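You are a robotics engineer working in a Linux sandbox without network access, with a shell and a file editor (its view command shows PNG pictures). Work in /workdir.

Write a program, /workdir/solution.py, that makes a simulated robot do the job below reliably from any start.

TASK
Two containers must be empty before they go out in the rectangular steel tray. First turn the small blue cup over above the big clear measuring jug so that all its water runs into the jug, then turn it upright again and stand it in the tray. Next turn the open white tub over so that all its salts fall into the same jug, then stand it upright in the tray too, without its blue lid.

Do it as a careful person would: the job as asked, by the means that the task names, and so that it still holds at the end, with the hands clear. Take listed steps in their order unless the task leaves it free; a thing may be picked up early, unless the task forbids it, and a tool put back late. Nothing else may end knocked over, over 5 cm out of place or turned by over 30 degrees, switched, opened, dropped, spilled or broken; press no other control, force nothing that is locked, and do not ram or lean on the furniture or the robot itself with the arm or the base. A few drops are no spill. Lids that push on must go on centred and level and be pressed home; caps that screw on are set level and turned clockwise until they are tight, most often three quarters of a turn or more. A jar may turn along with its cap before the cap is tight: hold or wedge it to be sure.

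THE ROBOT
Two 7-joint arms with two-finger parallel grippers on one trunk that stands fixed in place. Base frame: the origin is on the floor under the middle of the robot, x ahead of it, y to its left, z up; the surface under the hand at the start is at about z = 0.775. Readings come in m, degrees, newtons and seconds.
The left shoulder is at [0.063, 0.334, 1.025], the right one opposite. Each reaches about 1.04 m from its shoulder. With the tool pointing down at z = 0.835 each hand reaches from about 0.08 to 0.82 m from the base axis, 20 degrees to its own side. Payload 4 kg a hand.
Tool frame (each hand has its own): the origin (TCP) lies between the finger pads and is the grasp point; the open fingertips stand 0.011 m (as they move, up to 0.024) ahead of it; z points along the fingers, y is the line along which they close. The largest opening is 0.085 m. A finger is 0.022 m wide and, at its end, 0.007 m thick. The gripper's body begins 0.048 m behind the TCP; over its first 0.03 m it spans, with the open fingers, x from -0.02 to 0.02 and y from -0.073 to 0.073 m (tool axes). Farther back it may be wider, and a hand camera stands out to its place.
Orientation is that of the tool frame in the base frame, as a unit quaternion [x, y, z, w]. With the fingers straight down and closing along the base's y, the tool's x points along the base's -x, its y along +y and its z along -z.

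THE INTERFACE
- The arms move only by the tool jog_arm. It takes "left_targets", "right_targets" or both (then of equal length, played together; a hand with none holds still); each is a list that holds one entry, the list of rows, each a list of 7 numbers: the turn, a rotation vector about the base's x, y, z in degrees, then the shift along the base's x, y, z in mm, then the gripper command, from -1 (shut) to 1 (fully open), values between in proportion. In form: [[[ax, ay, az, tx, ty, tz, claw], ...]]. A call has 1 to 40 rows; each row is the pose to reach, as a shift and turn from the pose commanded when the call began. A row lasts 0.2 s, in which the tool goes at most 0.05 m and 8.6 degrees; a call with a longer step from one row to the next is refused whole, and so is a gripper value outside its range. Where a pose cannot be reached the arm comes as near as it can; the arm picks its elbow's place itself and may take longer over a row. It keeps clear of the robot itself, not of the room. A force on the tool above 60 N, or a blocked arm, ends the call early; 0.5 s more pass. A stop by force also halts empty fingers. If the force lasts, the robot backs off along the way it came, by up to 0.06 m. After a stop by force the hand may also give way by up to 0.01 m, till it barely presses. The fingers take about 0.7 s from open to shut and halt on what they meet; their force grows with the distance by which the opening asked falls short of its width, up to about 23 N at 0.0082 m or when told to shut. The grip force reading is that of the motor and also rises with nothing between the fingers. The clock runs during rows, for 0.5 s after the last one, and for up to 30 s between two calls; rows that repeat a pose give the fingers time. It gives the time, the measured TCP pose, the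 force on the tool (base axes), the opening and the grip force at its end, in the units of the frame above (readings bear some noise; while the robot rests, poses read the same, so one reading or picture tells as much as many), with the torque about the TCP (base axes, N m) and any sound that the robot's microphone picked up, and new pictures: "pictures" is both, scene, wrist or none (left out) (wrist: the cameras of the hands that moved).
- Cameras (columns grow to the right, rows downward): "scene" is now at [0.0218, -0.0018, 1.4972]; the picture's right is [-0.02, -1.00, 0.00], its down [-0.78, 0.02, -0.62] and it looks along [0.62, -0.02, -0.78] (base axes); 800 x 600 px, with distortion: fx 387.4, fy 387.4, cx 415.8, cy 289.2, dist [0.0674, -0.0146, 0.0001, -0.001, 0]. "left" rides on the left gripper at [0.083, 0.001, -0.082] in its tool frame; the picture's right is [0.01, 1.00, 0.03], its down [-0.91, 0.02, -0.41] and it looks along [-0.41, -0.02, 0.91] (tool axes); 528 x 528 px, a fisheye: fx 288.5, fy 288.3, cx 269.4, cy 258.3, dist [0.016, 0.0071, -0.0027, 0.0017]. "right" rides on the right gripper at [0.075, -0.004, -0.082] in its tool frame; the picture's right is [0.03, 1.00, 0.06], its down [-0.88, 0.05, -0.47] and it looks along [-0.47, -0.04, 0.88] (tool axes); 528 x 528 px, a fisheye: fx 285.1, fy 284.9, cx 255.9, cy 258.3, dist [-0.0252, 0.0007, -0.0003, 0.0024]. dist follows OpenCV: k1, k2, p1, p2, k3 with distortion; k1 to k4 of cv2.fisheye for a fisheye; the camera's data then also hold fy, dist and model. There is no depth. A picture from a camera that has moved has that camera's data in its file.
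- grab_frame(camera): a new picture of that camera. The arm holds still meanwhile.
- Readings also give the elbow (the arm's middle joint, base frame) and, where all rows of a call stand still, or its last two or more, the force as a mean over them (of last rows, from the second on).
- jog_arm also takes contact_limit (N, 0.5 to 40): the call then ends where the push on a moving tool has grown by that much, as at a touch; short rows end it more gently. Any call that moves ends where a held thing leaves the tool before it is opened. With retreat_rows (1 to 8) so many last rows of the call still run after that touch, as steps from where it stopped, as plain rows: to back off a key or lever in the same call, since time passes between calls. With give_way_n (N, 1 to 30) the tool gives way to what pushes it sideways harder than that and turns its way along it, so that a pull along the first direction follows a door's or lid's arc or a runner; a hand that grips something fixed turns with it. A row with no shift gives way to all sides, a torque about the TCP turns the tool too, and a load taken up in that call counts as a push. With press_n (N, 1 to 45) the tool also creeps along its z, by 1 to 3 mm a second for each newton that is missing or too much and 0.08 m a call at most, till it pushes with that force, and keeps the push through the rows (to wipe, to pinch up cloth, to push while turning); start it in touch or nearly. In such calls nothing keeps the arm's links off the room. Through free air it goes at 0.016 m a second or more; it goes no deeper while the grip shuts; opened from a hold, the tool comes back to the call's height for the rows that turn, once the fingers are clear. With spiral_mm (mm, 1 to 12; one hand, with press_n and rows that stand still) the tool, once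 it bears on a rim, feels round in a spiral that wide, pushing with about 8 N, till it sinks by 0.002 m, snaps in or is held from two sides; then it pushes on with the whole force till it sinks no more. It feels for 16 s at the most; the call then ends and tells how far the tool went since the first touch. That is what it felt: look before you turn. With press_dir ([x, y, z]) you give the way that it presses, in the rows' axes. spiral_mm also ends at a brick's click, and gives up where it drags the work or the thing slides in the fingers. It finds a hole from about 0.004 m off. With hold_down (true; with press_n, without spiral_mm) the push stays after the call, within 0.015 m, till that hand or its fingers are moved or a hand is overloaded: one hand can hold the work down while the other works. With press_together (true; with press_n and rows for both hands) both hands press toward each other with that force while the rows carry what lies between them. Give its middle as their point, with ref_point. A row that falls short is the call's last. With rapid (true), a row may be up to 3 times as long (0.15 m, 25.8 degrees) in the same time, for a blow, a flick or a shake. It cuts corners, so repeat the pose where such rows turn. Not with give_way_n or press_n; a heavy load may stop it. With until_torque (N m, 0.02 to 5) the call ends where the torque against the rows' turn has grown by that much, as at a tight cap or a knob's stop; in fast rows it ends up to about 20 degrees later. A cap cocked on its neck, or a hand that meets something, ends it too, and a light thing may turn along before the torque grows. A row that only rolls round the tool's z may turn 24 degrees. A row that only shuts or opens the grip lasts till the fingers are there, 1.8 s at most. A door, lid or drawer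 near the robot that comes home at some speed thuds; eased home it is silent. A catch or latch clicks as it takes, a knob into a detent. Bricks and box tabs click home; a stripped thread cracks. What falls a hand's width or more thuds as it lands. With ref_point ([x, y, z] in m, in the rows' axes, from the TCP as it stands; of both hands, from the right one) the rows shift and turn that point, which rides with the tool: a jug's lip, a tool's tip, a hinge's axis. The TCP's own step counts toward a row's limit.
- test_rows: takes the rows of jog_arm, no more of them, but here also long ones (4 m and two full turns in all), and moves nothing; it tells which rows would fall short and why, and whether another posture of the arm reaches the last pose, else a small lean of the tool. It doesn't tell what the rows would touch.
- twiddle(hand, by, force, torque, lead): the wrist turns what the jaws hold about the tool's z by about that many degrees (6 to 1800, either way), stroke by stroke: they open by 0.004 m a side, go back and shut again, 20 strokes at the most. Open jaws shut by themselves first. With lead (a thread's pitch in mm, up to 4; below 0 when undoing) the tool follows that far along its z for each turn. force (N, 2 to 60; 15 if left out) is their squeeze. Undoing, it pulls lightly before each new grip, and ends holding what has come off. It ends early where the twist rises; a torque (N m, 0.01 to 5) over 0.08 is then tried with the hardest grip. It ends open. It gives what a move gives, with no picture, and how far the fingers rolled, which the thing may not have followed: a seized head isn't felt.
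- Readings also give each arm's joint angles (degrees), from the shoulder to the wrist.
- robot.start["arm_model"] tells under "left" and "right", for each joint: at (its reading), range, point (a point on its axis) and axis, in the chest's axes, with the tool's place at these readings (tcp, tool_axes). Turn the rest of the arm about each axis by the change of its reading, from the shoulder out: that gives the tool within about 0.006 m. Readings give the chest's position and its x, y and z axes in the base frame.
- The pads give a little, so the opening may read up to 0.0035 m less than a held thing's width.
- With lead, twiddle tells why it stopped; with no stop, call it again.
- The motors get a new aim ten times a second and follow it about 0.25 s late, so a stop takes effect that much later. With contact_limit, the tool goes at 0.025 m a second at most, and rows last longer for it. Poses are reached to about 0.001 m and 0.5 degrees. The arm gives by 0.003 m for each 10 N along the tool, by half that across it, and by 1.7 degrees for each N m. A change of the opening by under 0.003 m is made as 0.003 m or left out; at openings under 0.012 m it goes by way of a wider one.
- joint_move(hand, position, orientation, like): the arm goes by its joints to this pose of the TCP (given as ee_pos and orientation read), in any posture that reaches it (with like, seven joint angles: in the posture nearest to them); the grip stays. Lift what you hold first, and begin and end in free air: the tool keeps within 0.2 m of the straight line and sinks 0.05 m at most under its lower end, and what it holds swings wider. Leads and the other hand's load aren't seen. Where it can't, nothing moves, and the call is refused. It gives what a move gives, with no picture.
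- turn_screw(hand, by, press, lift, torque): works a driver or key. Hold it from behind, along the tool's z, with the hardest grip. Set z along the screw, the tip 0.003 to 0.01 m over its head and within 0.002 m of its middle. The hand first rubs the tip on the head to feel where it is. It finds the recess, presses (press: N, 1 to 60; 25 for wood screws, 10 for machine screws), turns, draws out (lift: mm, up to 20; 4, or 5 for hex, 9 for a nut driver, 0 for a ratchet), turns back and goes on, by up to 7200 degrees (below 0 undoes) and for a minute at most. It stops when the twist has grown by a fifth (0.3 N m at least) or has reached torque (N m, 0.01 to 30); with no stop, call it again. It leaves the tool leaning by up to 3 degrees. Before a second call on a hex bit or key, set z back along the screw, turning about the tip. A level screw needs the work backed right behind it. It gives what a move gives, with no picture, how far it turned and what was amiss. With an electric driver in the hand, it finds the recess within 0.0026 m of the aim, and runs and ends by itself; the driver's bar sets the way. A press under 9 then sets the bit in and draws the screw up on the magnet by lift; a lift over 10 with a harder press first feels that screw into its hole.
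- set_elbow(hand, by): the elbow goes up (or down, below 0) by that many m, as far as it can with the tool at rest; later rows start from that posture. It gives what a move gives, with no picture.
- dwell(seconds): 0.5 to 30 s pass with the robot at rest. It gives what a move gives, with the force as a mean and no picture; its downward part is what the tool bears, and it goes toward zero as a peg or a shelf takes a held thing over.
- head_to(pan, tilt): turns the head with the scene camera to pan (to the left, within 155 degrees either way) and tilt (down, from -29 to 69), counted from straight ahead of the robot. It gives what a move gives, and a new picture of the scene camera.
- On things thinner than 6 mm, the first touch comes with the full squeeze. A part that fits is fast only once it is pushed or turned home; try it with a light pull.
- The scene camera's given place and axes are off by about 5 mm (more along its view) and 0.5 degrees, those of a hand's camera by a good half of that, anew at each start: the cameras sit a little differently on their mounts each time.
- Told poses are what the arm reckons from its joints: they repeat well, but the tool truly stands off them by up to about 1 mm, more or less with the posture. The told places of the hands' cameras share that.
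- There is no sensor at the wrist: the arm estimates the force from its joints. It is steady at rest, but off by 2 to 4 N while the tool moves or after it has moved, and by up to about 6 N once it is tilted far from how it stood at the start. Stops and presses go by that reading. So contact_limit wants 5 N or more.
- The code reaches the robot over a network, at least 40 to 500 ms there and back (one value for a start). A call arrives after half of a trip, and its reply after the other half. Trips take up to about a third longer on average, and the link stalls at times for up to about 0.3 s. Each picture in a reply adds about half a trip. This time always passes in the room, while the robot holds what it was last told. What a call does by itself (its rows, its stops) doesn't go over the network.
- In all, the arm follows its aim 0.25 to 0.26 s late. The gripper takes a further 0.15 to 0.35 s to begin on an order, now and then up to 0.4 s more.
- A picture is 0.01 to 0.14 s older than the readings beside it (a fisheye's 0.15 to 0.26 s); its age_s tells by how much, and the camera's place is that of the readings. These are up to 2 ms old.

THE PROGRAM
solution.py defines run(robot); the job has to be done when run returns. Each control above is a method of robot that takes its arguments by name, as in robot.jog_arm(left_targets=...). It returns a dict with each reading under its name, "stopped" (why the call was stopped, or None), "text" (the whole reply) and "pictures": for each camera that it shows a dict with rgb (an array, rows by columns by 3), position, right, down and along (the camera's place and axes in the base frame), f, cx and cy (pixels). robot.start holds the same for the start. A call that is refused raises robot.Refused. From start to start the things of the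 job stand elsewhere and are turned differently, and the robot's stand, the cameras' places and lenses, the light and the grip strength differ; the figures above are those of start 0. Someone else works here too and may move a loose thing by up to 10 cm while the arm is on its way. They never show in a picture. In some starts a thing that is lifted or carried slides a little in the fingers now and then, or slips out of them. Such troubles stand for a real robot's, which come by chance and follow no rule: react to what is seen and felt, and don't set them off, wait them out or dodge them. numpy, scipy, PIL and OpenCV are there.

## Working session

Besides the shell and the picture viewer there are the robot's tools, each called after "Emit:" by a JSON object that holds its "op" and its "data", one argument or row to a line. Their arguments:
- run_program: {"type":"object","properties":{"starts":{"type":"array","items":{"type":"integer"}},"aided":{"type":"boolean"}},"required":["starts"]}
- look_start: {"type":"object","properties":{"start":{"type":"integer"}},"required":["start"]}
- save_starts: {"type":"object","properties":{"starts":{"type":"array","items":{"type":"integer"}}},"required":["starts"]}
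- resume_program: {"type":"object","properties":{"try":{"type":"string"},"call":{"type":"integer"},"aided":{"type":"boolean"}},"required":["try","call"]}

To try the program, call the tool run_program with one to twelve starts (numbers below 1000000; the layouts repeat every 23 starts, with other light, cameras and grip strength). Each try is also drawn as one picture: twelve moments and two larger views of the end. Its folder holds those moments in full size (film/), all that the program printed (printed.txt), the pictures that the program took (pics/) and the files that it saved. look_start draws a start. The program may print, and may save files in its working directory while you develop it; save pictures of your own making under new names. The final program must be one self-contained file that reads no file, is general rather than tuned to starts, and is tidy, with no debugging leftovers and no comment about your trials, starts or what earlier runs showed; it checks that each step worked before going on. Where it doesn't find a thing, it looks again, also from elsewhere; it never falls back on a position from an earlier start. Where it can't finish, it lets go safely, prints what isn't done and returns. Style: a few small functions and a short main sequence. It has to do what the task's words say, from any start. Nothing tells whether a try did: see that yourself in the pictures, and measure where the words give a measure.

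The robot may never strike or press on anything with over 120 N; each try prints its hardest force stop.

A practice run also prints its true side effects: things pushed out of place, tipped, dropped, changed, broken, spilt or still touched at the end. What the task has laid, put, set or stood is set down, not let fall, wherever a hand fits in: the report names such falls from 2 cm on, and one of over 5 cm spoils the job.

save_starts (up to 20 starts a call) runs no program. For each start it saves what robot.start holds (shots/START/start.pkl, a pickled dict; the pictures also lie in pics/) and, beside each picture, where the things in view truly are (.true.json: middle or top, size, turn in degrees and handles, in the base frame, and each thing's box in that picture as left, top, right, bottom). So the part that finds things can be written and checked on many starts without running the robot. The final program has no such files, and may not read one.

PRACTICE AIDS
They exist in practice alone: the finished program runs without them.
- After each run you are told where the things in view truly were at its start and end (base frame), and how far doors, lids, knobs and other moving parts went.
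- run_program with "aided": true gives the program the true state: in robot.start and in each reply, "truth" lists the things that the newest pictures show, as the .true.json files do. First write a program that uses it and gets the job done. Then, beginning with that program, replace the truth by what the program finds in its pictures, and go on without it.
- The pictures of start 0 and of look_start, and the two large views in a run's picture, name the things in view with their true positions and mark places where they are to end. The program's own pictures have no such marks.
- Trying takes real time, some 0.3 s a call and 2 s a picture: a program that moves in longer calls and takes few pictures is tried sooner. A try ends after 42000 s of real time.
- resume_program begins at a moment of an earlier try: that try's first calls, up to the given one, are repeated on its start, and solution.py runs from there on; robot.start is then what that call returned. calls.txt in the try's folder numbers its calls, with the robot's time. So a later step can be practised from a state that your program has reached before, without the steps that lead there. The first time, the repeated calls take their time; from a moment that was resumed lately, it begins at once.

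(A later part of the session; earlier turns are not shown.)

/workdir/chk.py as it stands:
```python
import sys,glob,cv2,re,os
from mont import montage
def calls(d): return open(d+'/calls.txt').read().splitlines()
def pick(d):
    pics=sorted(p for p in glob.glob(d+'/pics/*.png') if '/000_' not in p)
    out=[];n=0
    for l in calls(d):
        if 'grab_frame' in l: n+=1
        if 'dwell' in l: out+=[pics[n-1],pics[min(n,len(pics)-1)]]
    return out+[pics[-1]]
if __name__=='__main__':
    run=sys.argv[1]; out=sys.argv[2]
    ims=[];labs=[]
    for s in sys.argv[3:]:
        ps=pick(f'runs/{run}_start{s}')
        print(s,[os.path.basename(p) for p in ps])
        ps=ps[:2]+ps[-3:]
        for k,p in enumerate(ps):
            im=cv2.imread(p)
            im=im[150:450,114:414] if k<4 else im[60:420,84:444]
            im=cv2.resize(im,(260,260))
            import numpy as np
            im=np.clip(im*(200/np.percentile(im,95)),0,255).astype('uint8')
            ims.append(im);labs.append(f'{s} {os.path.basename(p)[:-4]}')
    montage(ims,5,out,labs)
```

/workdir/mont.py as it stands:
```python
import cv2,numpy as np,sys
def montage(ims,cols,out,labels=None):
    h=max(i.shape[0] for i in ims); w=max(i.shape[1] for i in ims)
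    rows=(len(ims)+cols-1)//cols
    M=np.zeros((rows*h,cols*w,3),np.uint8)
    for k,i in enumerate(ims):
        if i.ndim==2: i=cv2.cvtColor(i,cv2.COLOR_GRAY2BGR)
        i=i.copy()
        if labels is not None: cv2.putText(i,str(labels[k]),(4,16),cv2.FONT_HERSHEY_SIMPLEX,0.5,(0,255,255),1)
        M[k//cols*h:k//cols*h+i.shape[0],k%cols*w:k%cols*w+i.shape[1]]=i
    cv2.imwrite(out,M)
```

View /workdir/v/a.png

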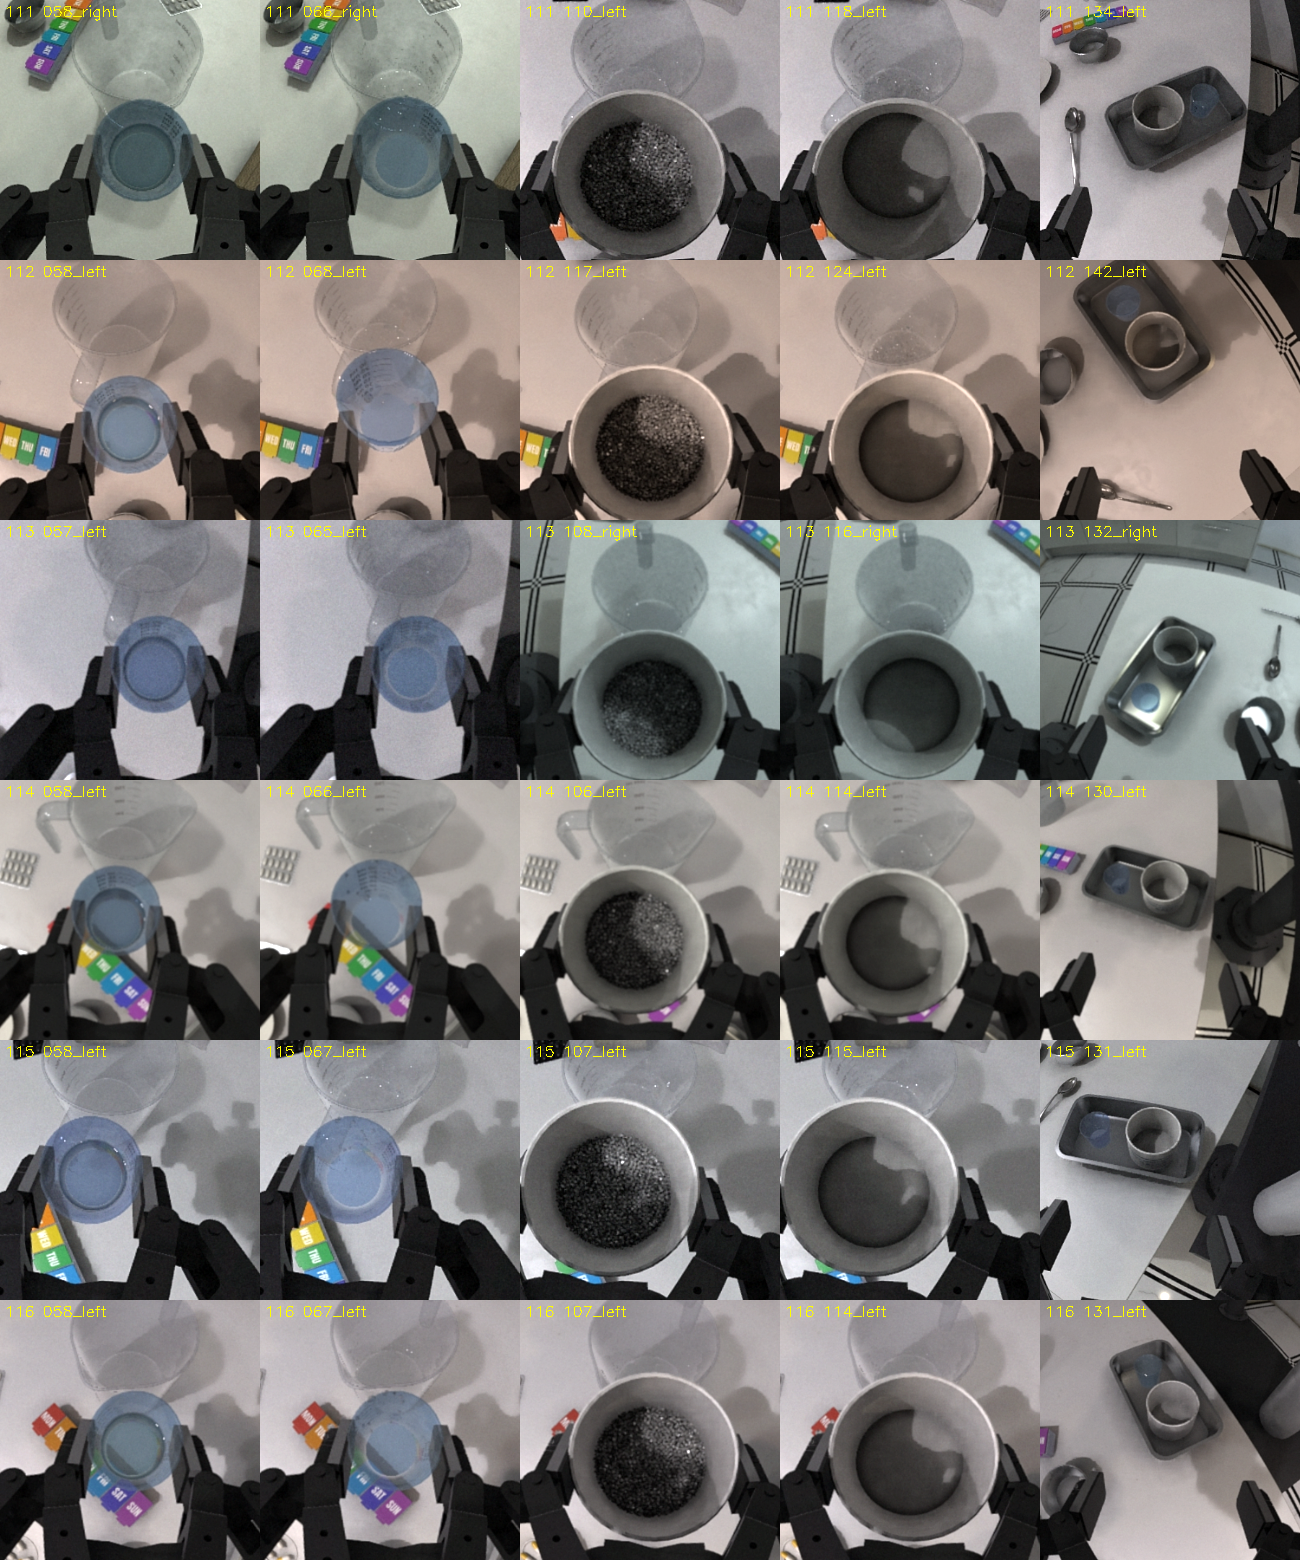

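View /workdir/v/b.png

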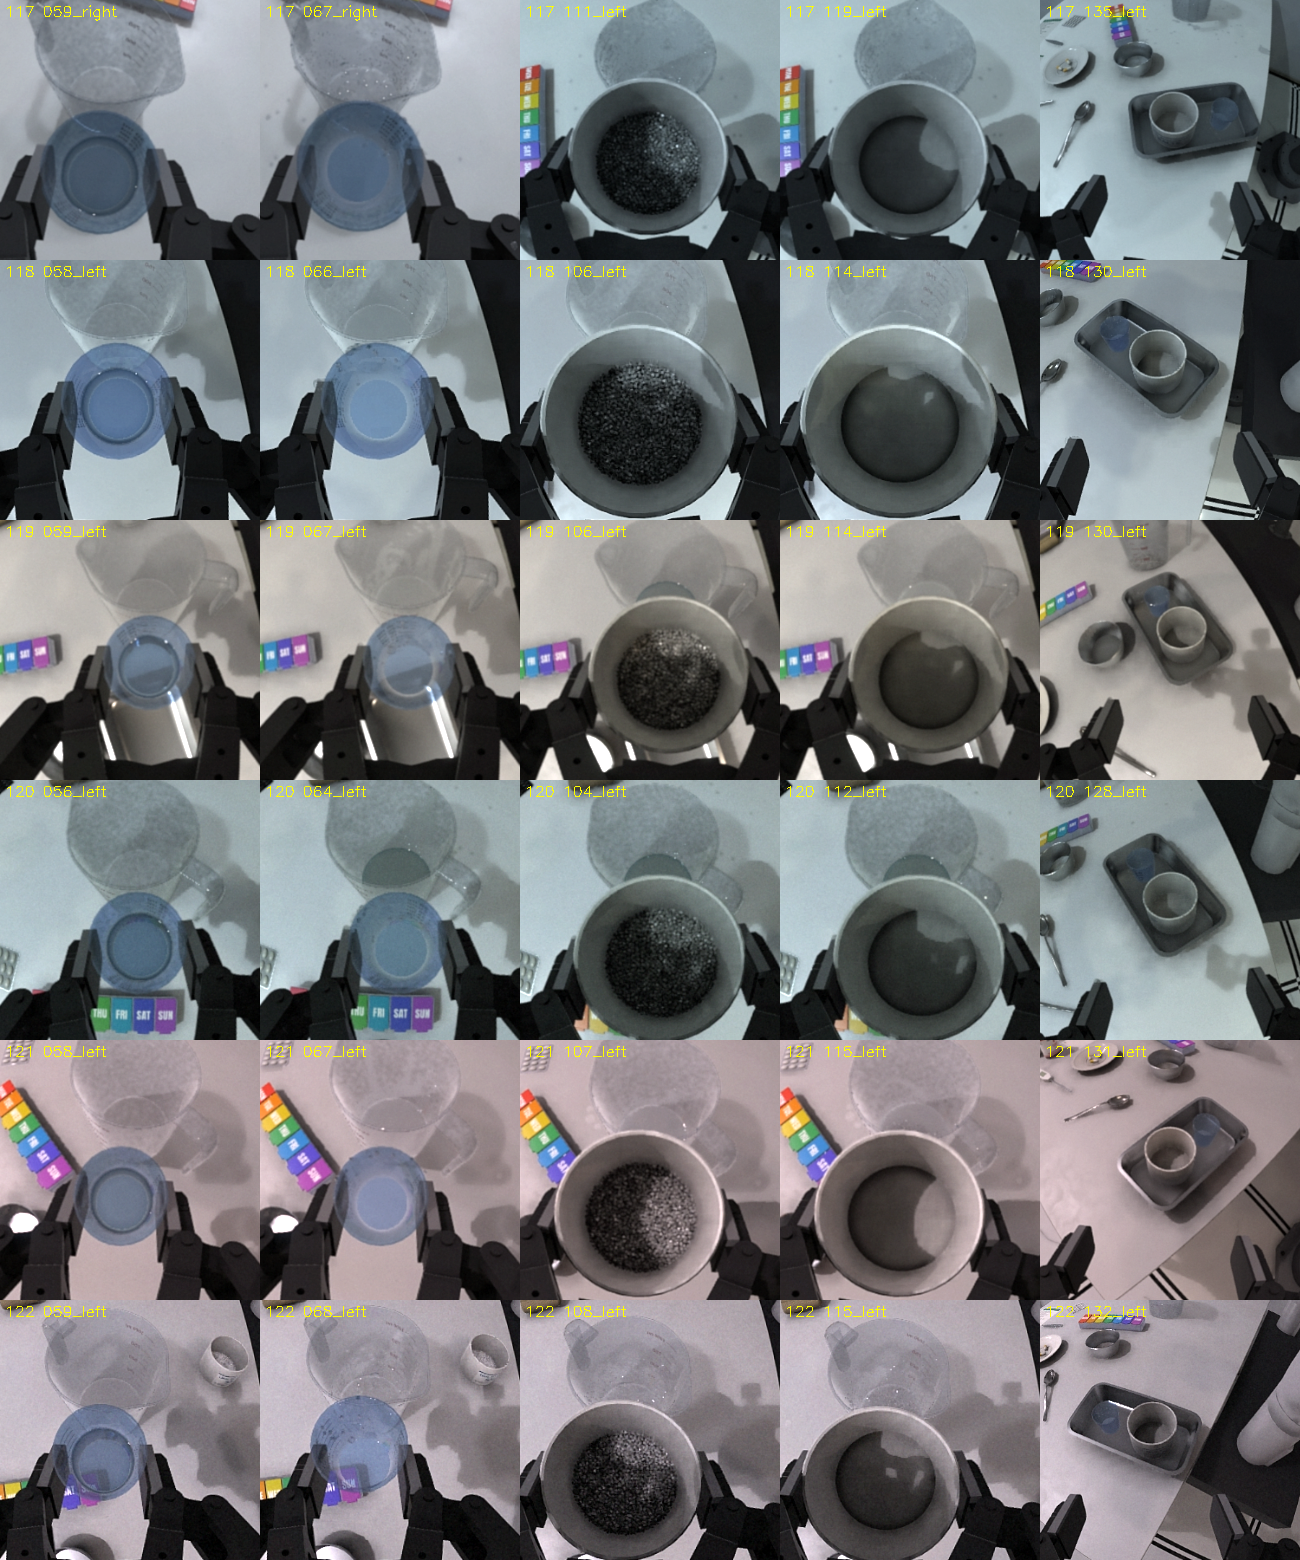

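Emit:
{"op": "run_program", "data": {
  "starts": [123,124,125,126,127,128,129,130,131,132,133,134],
  "aided": false
}}

```text
start 123: the program ran to its end; ended at 193 s after 106 calls; force stops 0; side effects: none; picture: runs/022_start123/film.png
truly, at the start (base frame, m): blue dosing cup middle [0.462, -0.172, 0.725], turned -127.0 degrees; measuring jug middle [0.655, -0.18, 0.775], turned -97.0 degrees; dressing tray top [0.43, 0.254, 0.708], turned 31.0 degrees; salts tub middle [0.468, -0.256, 0.732], turned 91.0 degrees
truly, at the end (base frame, m): blue dosing cup middle [0.387, 0.231, 0.728], turned -134.0 degrees; measuring jug middle [0.655, -0.18, 0.775], turned -97.0 degrees; dressing tray top [0.428, 0.255, 0.708], turned 30.0 degrees; salts tub middle [0.457, 0.274, 0.735], turned 84.0 degrees; dressing tray middle [0.428, 0.255, 0.724], turned 30.0 degrees; teaspoon middle [0.598, 0.287, 0.711], turned -77.0 degrees
truly, parts that move: Sunday lid turns from 0 (shut) to 125 (open) degrees: -0 at the start, -0 to -0 on the way, -0 at the end; Saturday lid turns from 0 (shut) to 125 (open) degrees: -0 at the start, -0 to -0 on the way, -0 at the end; Friday lid turns from 0 (shut) to 125 (open) degrees: -0 at the start, -0 to -0 on the way, -0 at the end; Thursday lid turns from 0 (shut) to 125 (open) degrees: -0 at the start, -0 to -0 on the way, -0 at the end; Wednesday lid turns from 0 (shut) to 125 (open) degrees: -0 at the start, -0 to -0 on the way, -0 at the end; Tuesday lid turns from 0 (shut) to 125 (open) degrees: -0 at the start, -0 to -0 on the way, -0 at the end; Monday lid turns from 0 (shut) to 125 (open) degrees: -0 at the start, -0 to -0 on the way, -0 at the end; thermometer key slides from 0 (shut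) to 2 (open) mm: -0 at the start, -0 to -0 on the way, -0 at the end

start 124: the program ran to its end; ended at 214 s after 106 calls; force stops 0; side effects: something was spilt; picture: runs/022_start124/film.png
truly, at the start (base frame, m): blue dosing cup middle [0.343, -0.137, 0.73], turned -107.0 degrees; measuring jug middle [0.615, 0.008, 0.779], turned 57.0 degrees; dressing tray top [0.289, 0.299, 0.712], turned 12.0 degrees; salts tub middle [0.233, -0.13, 0.736], turned 33.0 degrees; steel gallipot middle [0.494, 0.256, 0.726], turned 172.0 degrees; dressing tray middle [0.289, 0.299, 0.728], turned 12.0 degrees; crepe bandage middle [0.656, -0.2, 0.728]; Sunday lid middle [0.544, 0.159, 0.732], turned to -0.0 degrees (shut 0.0, open 125.0); gauze swab middle [0.545, -0.282, 0.711], its own corners [[0.57, -0.241, 0.713], [0.504, -0.258, 0.71], [0.52, -0.323, 0.711], [0.586, -0.307, 0.711]], 100% lying open; Saturday lid middle [0.569, 0.162, 0.732], turned to -0.0 degrees (shut 0.0, open 125.0); clear plastic bag middle [0.544, -0.314, 0.711]
truly, at the end (base frame, m): blue dosing cup middle [0.336, 0.308, 0.733], turned -83.0 degrees; measuring jug middle [0.615, 0.008, 0.779], turned 57.0 degrees; dressing tray top [0.289, 0.299, 0.712], turned 12.0 degrees; salts tub middle [0.257, 0.293, 0.739], turned 32.0 degrees; dressing tray middle [0.289, 0.299, 0.728], turned 12.0 degrees; steel gallipot middle [0.494, 0.256, 0.726], turned 172.0 degrees; teaspoon middle [0.521, 0.448, 0.716], turned -115.0 degrees
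truly, parts that move: Sunday lid turns from 0 (shut) to 125 (open) degrees: -0 at the start, -0 to -0 on the way, -0 at the end; Saturday lid turns from 0 (shut) to 125 (open) degrees: -0 at the start, -0 to -0 on the way, -0 at the end; Friday lid turns from 0 (shut) to 125 (open) degrees: -0 at the start, -0 to -0 on the way, -0 at the end; Thursday lid turns from 0 (shut) to 125 (open) degrees: -0 at the start, -0 to -0 on the way, -0 at the end; Wednesday lid turns from 0 (shut) to 125 (open) degrees: -0 at the start, -0 to -0 on the way, -0 at the end; Tuesday lid turns from 0 (shut) to 125 (open) degrees: -0 at the start, -0 to -0 on the way, -0 at the end; Monday lid turns from 0 (shut) to 125 (open) degrees: -0 at the start, -0 to -0 on the way, -0 at the end; hand gel pump bottle pump slides from 0 (shut) to 13 (open) mm: -0 at the start, -0 to -0 on the way, -0 at the end

start 125: the program ran to its end; ended at 177 s after 108 calls; force stops 0; side effects: none; picture: runs/022_start125/film.png
truly, at the start (base frame, m): blue dosing cup middle [0.762, -0.333, 0.721], turned 113.0 degrees; measuring jug middle [0.688, 0.091, 0.77], turned 7.0 degrees; dressing tray top [0.602, 0.352, 0.703], turned 96.0 degrees; salts tub middle [0.714, -0.152, 0.727], turned -72.0 degrees
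truly, at the end (base frame, m): blue dosing cup middle [0.607, 0.311, 0.723], turned 149.0 degrees; measuring jug middle [0.688, 0.091, 0.77], turned 7.0 degrees; dressing tray top [0.602, 0.352, 0.703], turned 96.0 degrees; salts tub middle [0.599, 0.386, 0.73], turned -65.0 degrees; dressing tray middle [0.602, 0.352, 0.719], turned 96.0 degrees
truly, parts that move: Sunday lid turns from 0 (shut) to 125 (open) degrees: -0 at the start, -0 to -0 on the way, -0 at the end; Saturday lid turns from 0 (shut) to 125 (open) degrees: -0 at the start, -0 to -0 on the way, -0 at the end; Friday lid turns from 0 (shut) to 125 (open) degrees: -0 at the start, -0 to -0 on the way, -0 at the end; Thursday lid turns from 0 (shut) to 125 (open) degrees: -0 at the start, -0 to -0 on the way, -0 at the end; Wednesday lid turns from 0 (shut) to 125 (open) degrees: -0 at the start, -0 to -0 on the way, -0 at the end; Tuesday lid turns from 0 (shut) to 125 (open) degrees: -0 at the start, -0 to -0 on the way, -0 at the end; Monday lid turns from 0 (shut) to 125 (open) degrees: -0 at the start, -0 to -0 on the way, -0 at the end

start 126: the program ran to its end; ended at 227 s after 107 calls; force stops 0; side effects: none; picture: runs/022_start126/film.png
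truly, at the start (base frame, m): blue dosing cup middle [0.733, -0.348, 0.727], turned -136.0 degrees; measuring jug middle [0.899, -0.054, 0.777], turned 48.0 degrees; dressing tray top [0.605, 0.31, 0.71], turned 113.0 degrees; salts tub middle [0.634, -0.109, 0.734], turned 49.0 degrees
truly, at the end (base frame, m): blue dosing cup middle [0.625, 0.265, 0.73], turned -88.0 degrees; measuring jug middle [0.899, -0.054, 0.777], turned 48.0 degrees; dressing tray top [0.606, 0.309, 0.71], turned 113.0 degrees; salts tub middle [0.594, 0.34, 0.737], turned 61.0 degrees; dressing tray middle [0.606, 0.309, 0.726], turned 113.0 degrees
truly, parts that move: Sunday lid turns from 0 (shut) to 125 (open) degrees: -0 at the start, -0 to -0 on the way, -0 at the end; Saturday lid turns from 0 (shut) to 125 (open) degrees: -0 at the start, -0 to -0 on the way, -0 at the end; Friday lid turns from 0 (shut) to 125 (open) degrees: -0 at the start, -0 to -0 on the way, -0 at the end; Thursday lid turns from 0 (shut) to 125 (open) degrees: -0 at the start, -0 to -0 on the way, -0 at the end; Wednesday lid turns from 0 (shut) to 125 (open) degrees: -0 at the start, -0 to -0 on the way, -0 at the end; Tuesday lid turns from 0 (shut) to 125 (open) degrees: -0 at the start, -0 to -0 on the way, -0 at the end; Monday lid turns from 0 (shut) to 125 (open) degrees: -0 at the start, -0 to -0 on the way, -0 at the end; thermometer key slides from 0 (shut) to 2 (open) mm: -0 at the start, -0 to -0 on the way, -0 at the end

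start 127: the program ran to its end; ended at 189 s after 110 calls; force stops 0; side effects: none; picture: runs/022_start127/film.png
truly, at the start (base frame, m): blue dosing cup middle [0.518, -0.187, 0.78], turned 102.0 degrees; measuring jug middle [0.585, 0.045, 0.833], turned -54.0 degrees; dressing tray top [0.359, 0.196, 0.762], turned -127.0 degrees; salts tub middle [0.258, -0.172, 0.787], turned -131.0 degrees; dressing tray middle [0.359, 0.196, 0.779], turned -127.0 degrees; Sunday lid middle [0.565, 0.204, 0.783], turned to -0.0 degrees (shut 0.0, open 125.0); steel gallipot middle [0.506, 0.316, 0.776], turned 165.0 degrees; Saturday lid middle [0.59, 0.194, 0.783], turned to -0.0 degrees (shut 0.0, open 125.0); Friday lid middle [0.615, 0.184, 0.783], turned to -0.0 degrees (shut 0.0, open 125.0); Thursday lid middle [0.639, 0.174, 0.783], turned to -0.0 degrees (shut 0.0, open 125.0)
truly, at the end (base frame, m): blue dosing cup middle [0.389, 0.237, 0.783], turned 114.0 degrees; measuring jug middle [0.585, 0.045, 0.833], turned -54.0 degrees; dressing tray top [0.359, 0.196, 0.762], turned -127.0 degrees; salts tub middle [0.34, 0.169, 0.79], turned -107.0 degrees; dressing tray middle [0.359, 0.196, 0.779], turned -127.0 degrees; steel gallipot middle [0.506, 0.316, 0.776], turned 165.0 degrees; Sunday lid middle [0.565, 0.204, 0.783], turned to -0.0 degrees (shut 0.0, open 125.0); Saturday lid middle [0.59, 0.194, 0.783], turned to -0.0 degrees (shut 0.0, open 125.0); teaspoon middle [0.557, 0.491, 0.765], turned -131.0 degrees; Friday lid middle [0.615, 0.184, 0.783], turned to -0.0 degrees (shut 0.0, open 125.0); Thursday lid middle [0.639, 0.174, 0.783], turned to -0.0 degrees (shut 0.0, open 125.0)
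truly, parts that move: Sunday lid turns from 0 (shut) to 125 (open) degrees: -0 at the start, -0 to -0 on the way, -0 at the end; Saturday lid turns from 0 (shut) to 125 (open) degrees: -0 at the start, -0 to -0 on the way, -0 at the end; Friday lid turns from 0 (shut) to 125 (open) degrees: -0 at the start, -0 to -0 on the way, -0 at the end; Thursday lid turns from 0 (shut) to 125 (open) degrees: -0 at the start, -0 to -0 on the way, -0 at the end; Tuesday lid turns from 0 (shut) to 125 (open) degrees: -0 at the start, -0 to -0 on the way, -0 at the end; Wednesday lid turns from 0 (shut) to 125 (open) degrees: -0 at the start, -0 to -0 on the way, -0 at the end; Monday lid turns from 0 (shut) to 125 (open) degrees: -0 at the start, -0 to -0 on the way, -0 at the end; tweezer arm turns from 0 (shut) to 2 (open) degrees: -0 at the start, -0 to -0 on the way, -0 at the end

start 128: the program ran to its end; ended at 202 s after 111 calls; force stops 0; side effects: none; picture: runs/022_start128/film.png
truly, at the start (base frame, m): blue dosing cup middle [0.349, -0.298, 0.768], turned 173.0 degrees; measuring jug middle [0.463, -0.25, 0.821], turned 87.0 degrees; dressing tray top [0.411, 0.292, 0.75], turned -152.0 degrees; salts tub middle [0.261, -0.24, 0.776], turned 106.0 degrees; Sunday lid middle [0.576, 0.114, 0.772], turned to -0.0 degrees (shut 0.0, open 125.0); Saturday lid middle [0.602, 0.109, 0.772], turned to -0.0 degrees (shut 0.0, open 125.0); dressing tray middle [0.411, 0.292, 0.767], turned -152.0 degrees
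truly, at the end (base frame, m): blue dosing cup middle [0.366, 0.273, 0.772], turned -177.0 degrees; measuring jug middle [0.463, -0.25, 0.821], turned 87.0 degrees; dressing tray top [0.411, 0.292, 0.75], turned -152.0 degrees; salts tub middle [0.443, 0.307, 0.779], turned 132.0 degrees; dressing tray middle [0.411, 0.292, 0.767], turned -152.0 degrees; teaspoon middle [0.627, 0.441, 0.754], turned -94.0 degrees; steel gallipot middle [0.621, 0.302, 0.765], turned 146.0 degrees
truly, parts that move: Sunday lid turns from 0 (shut) to 125 (open) degrees: -0 at the start, -0 to -0 on the way, -0 at the end; Saturday lid turns from 0 (shut) to 125 (open) degrees: -0 at the start, -0 to -0 on the way, -0 at the end; Friday lid turns from 0 (shut) to 125 (open) degrees: -0 at the start, -0 to -0 on the way, -0 at the end; Thursday lid turns from 0 (shut) to 125 (open) degrees: -0 at the start, -0 to -0 on the way, -0 at the end; Wednesday lid turns from 0 (shut) to 125 (open) degrees: -0 at the start, -0 to -0 on the way, -0 at the end; Tuesday lid turns from 0 (shut) to 125 (open) degrees: -0 at the start, -0 to -0 on the way, -0 at the end; Monday lid turns from 0 (shut) to 125 (open) degrees: -0 at the start, -0 to -0 on the way, -0 at the end; tweezer arm turns from 0 (shut) to 2 (open) degrees: -0 at the start, -0 to -0 on the way, -0 at the end

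start 129: the program ran to its end; ended at 191 s after 110 calls; force stops 0; side effects: none; picture: runs/022_start129/film.png
truly, at the start (base frame, m): blue dosing cup middle [0.684, -0.287, 0.709], turned -25.0 degrees; measuring jug middle [0.69, -0.077, 0.756], turned -18.0 degrees; dressing tray top [0.77, 0.3, 0.692], turned -98.0 degrees; salts tub middle [0.589, -0.287, 0.715], turned -83.0 degrees
truly, at the end (base frame, m): blue dosing cup middle [0.764, 0.255, 0.711], turned -62.0 degrees; measuring jug middle [0.69, -0.077, 0.756], turned -18.0 degrees; dressing tray top [0.769, 0.298, 0.692], turned -98.0 degrees; salts tub middle [0.774, 0.329, 0.718], turned -52.0 degrees; dressing tray middle [0.769, 0.298, 0.708], turned -98.0 degrees
truly, parts that move: Sunday lid turns from 0 (shut) to 125 (open) degrees: -0 at the start, -0 to -0 on the way, -0 at the end; Saturday lid turns from 0 (shut) to 125 (open) degrees: -0 at the start, -0 to -0 on the way, -0 at the end; Friday lid turns from 0 (shut) to 125 (open) degrees: -0 at the start, -0 to -0 on the way, -0 at the end; Thursday lid turns from 0 (shut) to 125 (open) degrees: -0 at the start, -0 to -0 on the way, -0 at the end; Wednesday lid turns from 0 (shut) to 125 (open) degrees: -0 at the start, -0 to -0 on the way, -0 at the end; Tuesday lid turns from 0 (shut) to 125 (open) degrees: -0 at the start, -0 to -0 on the way, -0 at the end; Monday lid turns from 0 (shut) to 125 (open) degrees: -0 at the start, -0 to -0 on the way, -0 at the end; thermometer key slides from 0 (shut) to 2 (open) mm: -0 at the start, -0 to -0 on the way, -0 at the end

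start 130: the program ran to its end; ended at 184 s after 109 calls; force stops 0; side effects: none; picture: runs/022_start130/film.png
truly, at the start (base frame, m): blue dosing cup middle [0.469, -0.35, 0.793], turned -142.0 degrees; measuring jug middle [0.566, -0.001, 0.847], turned -72.0 degrees; dressing tray top [0.62, 0.379, 0.774], turned -75.0 degrees; salts tub middle [0.737, -0.222, 0.8], turned -172.0 degrees
truly, at the end (base frame, m): blue dosing cup middle [0.634, 0.33, 0.796], turned -101.0 degrees; measuring jug middle [0.566, -0.001, 0.847], turned -72.0 degrees; dressing tray top [0.62, 0.379, 0.774], turned -75.0 degrees; salts tub middle [0.612, 0.412, 0.803], turned -148.0 degrees; dressing tray middle [0.62, 0.379, 0.792], turned -75.0 degrees; steel gallipot middle [0.805, 0.199, 0.79], turned 158.0 degrees; teaspoon middle [0.864, 0.396, 0.778], turned -96.0 degrees
truly, parts that move: Sunday lid turns from 0 (shut) to 125 (open) degrees: -0 at the start, -0 to -0 on the way, -0 at the end; Saturday lid turns from 0 (shut) to 125 (open) degrees: -0 at the start, -0 to -0 on the way, -0 at the end; Friday lid turns from 0 (shut) to 125 (open) degrees: -0 at the start, -0 to -0 on the way, -0 at the end; Thursday lid turns from 0 (shut) to 125 (open) degrees: -0 at the start, -0 to -0 on the way, -0 at the end; Wednesday lid turns from 0 (shut) to 125 (open) degrees: -0 at the start, -0 to -0 on the way, -0 at the end; thermometer key slides from 0 (shut) to 2 (open) mm: -0 at the start, -0 to -0 on the way, -0 at the end; Monday lid turns from 0 (shut) to 125 (open) degrees: -0 at the start, -0 to -0 on the way, -0 at the end; Tuesday lid turns from 0 (shut) to 125 (open) degrees: -0 at the start, -0 to -0 on the way, -0 at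 the end

start 131: the program ran to its end; ended at 183 s after 106 calls; force stops 0; side effects: spilled 6 ml or g; something was spilt; picture: runs/022_start131/film.png
truly, at the start (base frame, m): blue dosing cup middle [0.44, -0.353, 0.727], turned -138.0 degrees; measuring jug middle [0.512, -0.132, 0.776], turned -98.0 degrees; dressing tray top [0.428, 0.208, 0.709], turned 87.0 degrees; salts tub middle [0.274, -0.4, 0.733], turned -16.0 degrees; Sunday lid middle [0.659, 0.115, 0.73], turned to -0.0 degrees (shut 0.0, open 125.0); Saturday lid middle [0.674, 0.095, 0.73], turned to -0.0 degrees (shut 0.0, open 125.0); steel gallipot middle [0.548, 0.161, 0.723], turned 116.0 degrees; Friday lid middle [0.69, 0.075, 0.73], turned to -0.0 degrees (shut 0.0, open 125.0); Thursday lid middle [0.705, 0.055, 0.73], turned to -0.0 degrees (shut 0.0, open 125.0); Wednesday lid middle [0.721, 0.035, 0.73], turned to -0.0 degrees (shut 0.0, open 125.0); Tuesday lid middle [0.736, 0.016, 0.73], turned to -0.0 degrees (shut 0.0, open 125.0); pill box middle [0.704, 0.055, 0.717], turned 128.0 degrees; Monday lid middle [0.752, -0.004, 0.73], turned to -0.0 degrees (shut 0.0, open 125.0)
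truly, at the end (base frame, m): blue dosing cup middle [0.427, 0.157, 0.73], turned -161.0 degrees; measuring jug middle [0.512, -0.132, 0.776], turned -98.0 degrees; dressing tray top [0.428, 0.208, 0.709], turned 87.0 degrees; salts tub middle [0.43, 0.235, 0.736], turned -20.0 degrees; teaspoon middle [0.554, 0.398, 0.713], turned -66.0 degrees; dressing tray middle [0.428, 0.208, 0.726], turned 87.0 degrees; lid middle [0.822, 0.329, 0.831], turned -76.0 degrees; steel gallipot middle [0.548, 0.161, 0.723], turned 116.0 degrees; vitamin capsule middle [0.691, 0.285, 0.716], turned -145.0 degrees; capsule dish middle [0.7, 0.276, 0.716], turned 153.0 degrees; vitamin capsule middle [0.702, 0.262, 0.716], turned 139.0 degrees; vitamin capsule middle [0.715, 0.282, 0.716], turned 158.0 degrees
truly, parts that move: Sunday lid turns from 0 (shut) to 125 (open) degrees: -0 at the start, -0 to -0 on the way, -0 at the end; Saturday lid turns from 0 (shut) to 125 (open) degrees: -0 at the start, -0 to -0 on the way, -0 at the end; Friday lid turns from 0 (shut) to 125 (open) degrees: -0 at the start, -0 to -0 on the way, -0 at the end; Thursday lid turns from 0 (shut) to 125 (open) degrees: -0 at the start, -0 to -0 on the way, -0 at the end; Wednesday lid turns from 0 (shut) to 125 (open) degrees: -0 at the start, -0 to -0 on the way, -0 at the end; Tuesday lid turns from 0 (shut) to 125 (open) degrees: -0 at the start, -0 to -0 on the way, -0 at the end; Monday lid turns from 0 (shut) to 125 (open) degrees: -0 at the start, -0 to -0 on the way, -0 at the end; tweezer arm turns from 0 (shut) to 2 (open) degrees: -0 at the start, -0 to -0 on the way, -0 at the end

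start 132: the program ran to its end; ended at 236 s after 126 calls; force stops 0; side effects: none; picture: runs/022_start132/film.png
truly, at the start (base frame, m): blue dosing cup middle [0.307, -0.322, 0.724], turned -97.0 degrees; measuring jug middle [0.406, -0.033, 0.774], turned -165.0 degrees; dressing tray top [0.339, 0.315, 0.707], turned -76.0 degrees; salts tub middle [0.444, -0.222, 0.731], turned -66.0 degrees; steel gallipot middle [0.503, 0.221, 0.721], turned -160.0 degrees; Sunday lid middle [0.541, 0.069, 0.727], turned to -0.0 degrees (shut 0.0, open 125.0); Saturday lid middle [0.566, 0.067, 0.727], turned to -0.0 degrees (shut 0.0, open 125.0); Friday lid middle [0.591, 0.064, 0.727], turned to -0.0 degrees (shut 0.0, open 125.0); dressing tray middle [0.339, 0.315, 0.723], turned -76.0 degrees; Thursday lid middle [0.617, 0.062, 0.727], turned to -0.0 degrees (shut 0.0, open 125.0); Wednesday lid middle [0.642, 0.06, 0.727], turned to -0.0 degrees (shut 0.0, open 125.0); teaspoon middle [0.508, 0.364, 0.71], turned -149.0 degrees; pill box middle [0.617, 0.061, 0.714], turned 175.0 degrees; Tuesday lid middle [0.667, 0.057, 0.727], turned to -0.0 degrees (shut 0.0, open 125.0); gauze swab middle [0.571, -0.317, 0.705], its own corners [[0.597, -0.277, 0.707], [0.531, -0.29, 0.704], [0.544, -0.357, 0.705], [0.611, -0.343, 0.705]], 100% lying open
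truly, at the end (base frame, m): blue dosing cup middle [0.355, 0.268, 0.727], turned -95.0 degrees; measuring jug middle [0.406, -0.033, 0.774], turned -165.0 degrees; dressing tray top [0.344, 0.316, 0.707], turned -78.0 degrees; salts tub middle [0.339, 0.348, 0.734], turned -57.0 degrees; dressing tray middle [0.344, 0.316, 0.723], turned -78.0 degrees; teaspoon middle [0.508, 0.364, 0.71], turned -149.0 degrees
truly, parts that move: Sunday lid turns from 0 (shut) to 125 (open) degrees: -0 at the start, -0 to -0 on the way, -0 at the end; Saturday lid turns from 0 (shut) to 125 (open) degrees: -0 at the start, -0 to -0 on the way, -0 at the end; Friday lid turns from 0 (shut) to 125 (open) degrees: -0 at the start, -0 to -0 on the way, -0 at the end; Thursday lid turns from 0 (shut) to 125 (open) degrees: -0 at the start, -0 to -0 on the way, -0 at the end; Wednesday lid turns from 0 (shut) to 125 (open) degrees: -0 at the start, -0 to -0 on the way, -0 at the end; Tuesday lid turns from 0 (shut) to 125 (open) degrees: -0 at the start, -0 to -0 on the way, -0 at the end; Monday lid turns from 0 (shut) to 125 (open) degrees: -0 at the start, -0 to -0 on the way, -0 at the end; hand gel pump bottle pump slides from 0 (shut) to 13 (open) mm: -0 at the start, -0 to -0 on the way, -0 at the end
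Attempt 1 ended: stopped in row 6 (left hand): the held thing left the tool; the commanded pose is now the measured one

start 133: the program ran to its end; ended at 201 s after 106 calls; force stops 0; side effects: none; picture: runs/022_start133/film.png
truly, at the start (base frame, m): blue dosing cup middle [0.297, -0.114, 0.801], turned 121.0 degrees; measuring jug middle [0.448, -0.064, 0.855], turned 95.0 degrees; dressing tray top [0.307, 0.28, 0.782], turned 84.0 degrees; salts tub middle [0.38, -0.333, 0.808], turned 8.0 degrees; dressing tray middle [0.307, 0.28, 0.799], turned 84.0 degrees
truly, at the end (base frame, m): blue dosing cup middle [0.302, 0.23, 0.804], turned 102.0 degrees; measuring jug middle [0.448, -0.064, 0.855], turned 95.0 degrees; dressing tray top [0.307, 0.28, 0.782], turned 84.0 degrees; salts tub middle [0.312, 0.318, 0.811], turned -34.0 degrees; teaspoon middle [0.478, 0.476, 0.786], turned -114.0 degrees; steel gallipot middle [0.527, 0.33, 0.797], turned -170.0 degrees; dressing tray middle [0.307, 0.28, 0.799], turned 84.0 degrees; vitamin capsule middle [0.627, 0.413, 0.789], turned -75.0 degrees; vitamin capsule middle [0.639, 0.438, 0.789], turned -132.0 degrees; capsule dish middle [0.64, 0.419, 0.789], turned -137.0 degrees; vitamin capsule middle [0.655, 0.416, 0.789], turned -151.0 degrees
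truly, parts that move: Sunday lid turns from 0 (shut) to 125 (open) degrees: -0 at the start, -0 to -0 on the way, -0 at the end; Saturday lid turns from 0 (shut) to 125 (open) degrees: -0 at the start, -0 to -0 on the way, -0 at the end; Friday lid turns from 0 (shut) to 125 (open) degrees: -0 at the start, -0 to -0 on the way, -0 at the end; Thursday lid turns from 0 (shut) to 125 (open) degrees: -0 at the start, -0 to -0 on the way, -0 at the end; Wednesday lid turns from 0 (shut) to 125 (open) degrees: -0 at the start, -0 to -0 on the way, -0 at the end; Tuesday lid turns from 0 (shut) to 125 (open) degrees: -0 at the start, -0 to -0 on the way, -0 at the end; Monday lid turns from 0 (shut) to 125 (open) degrees: -0 at the start, -0 to -0 on the way, -0 at the end; tweezer arm turns from 0 (shut) to 2 (open) degrees: -0 at the start, -0 to -0 on the way, -0 at the end

start 134: the program ran to its end; ended at 183 s after 110 calls; force stops 0; side effects: none; picture: runs/022_start134/film.png
truly, at the start (base frame, m): blue dosing cup middle [0.501, -0.302, 0.779], turned -169.0 degrees; measuring jug middle [0.776, 0.044, 0.833], turned 83.0 degrees; dressing tray top [0.463, 0.384, 0.76], turned 47.0 degrees; salts tub middle [0.449, -0.228, 0.786], turned -80.0 degrees
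truly, at the end (base frame, m): blue dosing cup middle [0.431, 0.348, 0.782], turned -145.0 degrees; measuring jug middle [0.776, 0.044, 0.833], turned 83.0 degrees; dressing tray top [0.463, 0.384, 0.76], turned 47.0 degrees; salts tub middle [0.49, 0.409, 0.789], turned -51.0 degrees; dressing tray middle [0.463, 0.384, 0.778], turned 47.0 degrees; teaspoon middle [0.607, 0.484, 0.764], turned -61.0 degrees
truly, parts that move: Sunday lid turns from 0 (shut) to 125 (open) degrees: -0 at the start, -0 to -0 on the way, -0 at the end; Saturday lid turns from 0 (shut) to 125 (open) degrees: -0 at the start, -0 to -0 on the way, -0 at the end; Friday lid turns from 0 (shut) to 125 (open) degrees: -0 at the start, -0 to -0 on the way, -0 at the end; Thursday lid turns from 0 (shut) to 125 (open) degrees: -0 at the start, -0 to -0 on the way, -0 at the end; Wednesday lid turns from 0 (shut) to 125 (open) degrees: -0 at the start, -0 to -0 on the way, -0 at the end; Tuesday lid turns from 0 (shut) to 125 (open) degrees: -0 at the start, -0 to -0 on the way, -0 at the end; Monday lid turns from 0 (shut) to 125 (open) degrees: -0 at the start, -0 to -0 on the way, -0 at the end
```

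```bash
cd /workdir && cmp solution.py main_v5.py && python chk.py 022 v/a.png 123 124 125 126 127 128; python chk.py 022 v/b.png 129 130 131 132 133 134; for s in $(seq 123 134); do echo -n "$s: "; cat runs/022_start$s/printed.txt; echo; done
```

```text
123 ['058_left.png', '066_left.png', '105_left.png', '113_left.png', '129_left.png']
124 ['059_left.png', '068_left.png', '108_left.png', '115_left.png', '132_left.png']
125 ['058_right.png', '067_right.png', '106_right.png', '114_right.png', '130_right.png']
126 ['061_right.png', '070_right.png', '109_right.png', '117_right.png', '133_right.png']
127 ['059_right.png', '067_right.png', '110_left.png', '118_left.png', '135_left.png']
128 ['059_right.png', '069_right.png', '112_left.png', '119_left.png', '136_left.png']
129 ['059_right.png', '067_right.png', '110_left.png', '118_left.png', '134_left.png']
130 ['056_left.png', '064_left.png', '107_right.png', '115_right.png', '131_right.png']
131 ['057_left.png', '065_left.png', '104_left.png', '112_left.png', '128_left.png']
132 ['058_left.png', '067_left.png', '130_left.png', '137_left.png', '153_left.png']
133 ['058_left.png', '067_left.png', '106_left.png', '114_left.png', '130_left.png']
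134 ['058_right.png', '066_right.png', '110_left.png', '117_left.png', '134_left.png']
123: 
124: 
125: 
126: 
127: 
128: 
129: 
130: 
131: 
132: Attempt 1 ended: stopped in row 6 (left hand): the held thing left the tool; the commanded pose is now the measured one

133: 
134: 
```

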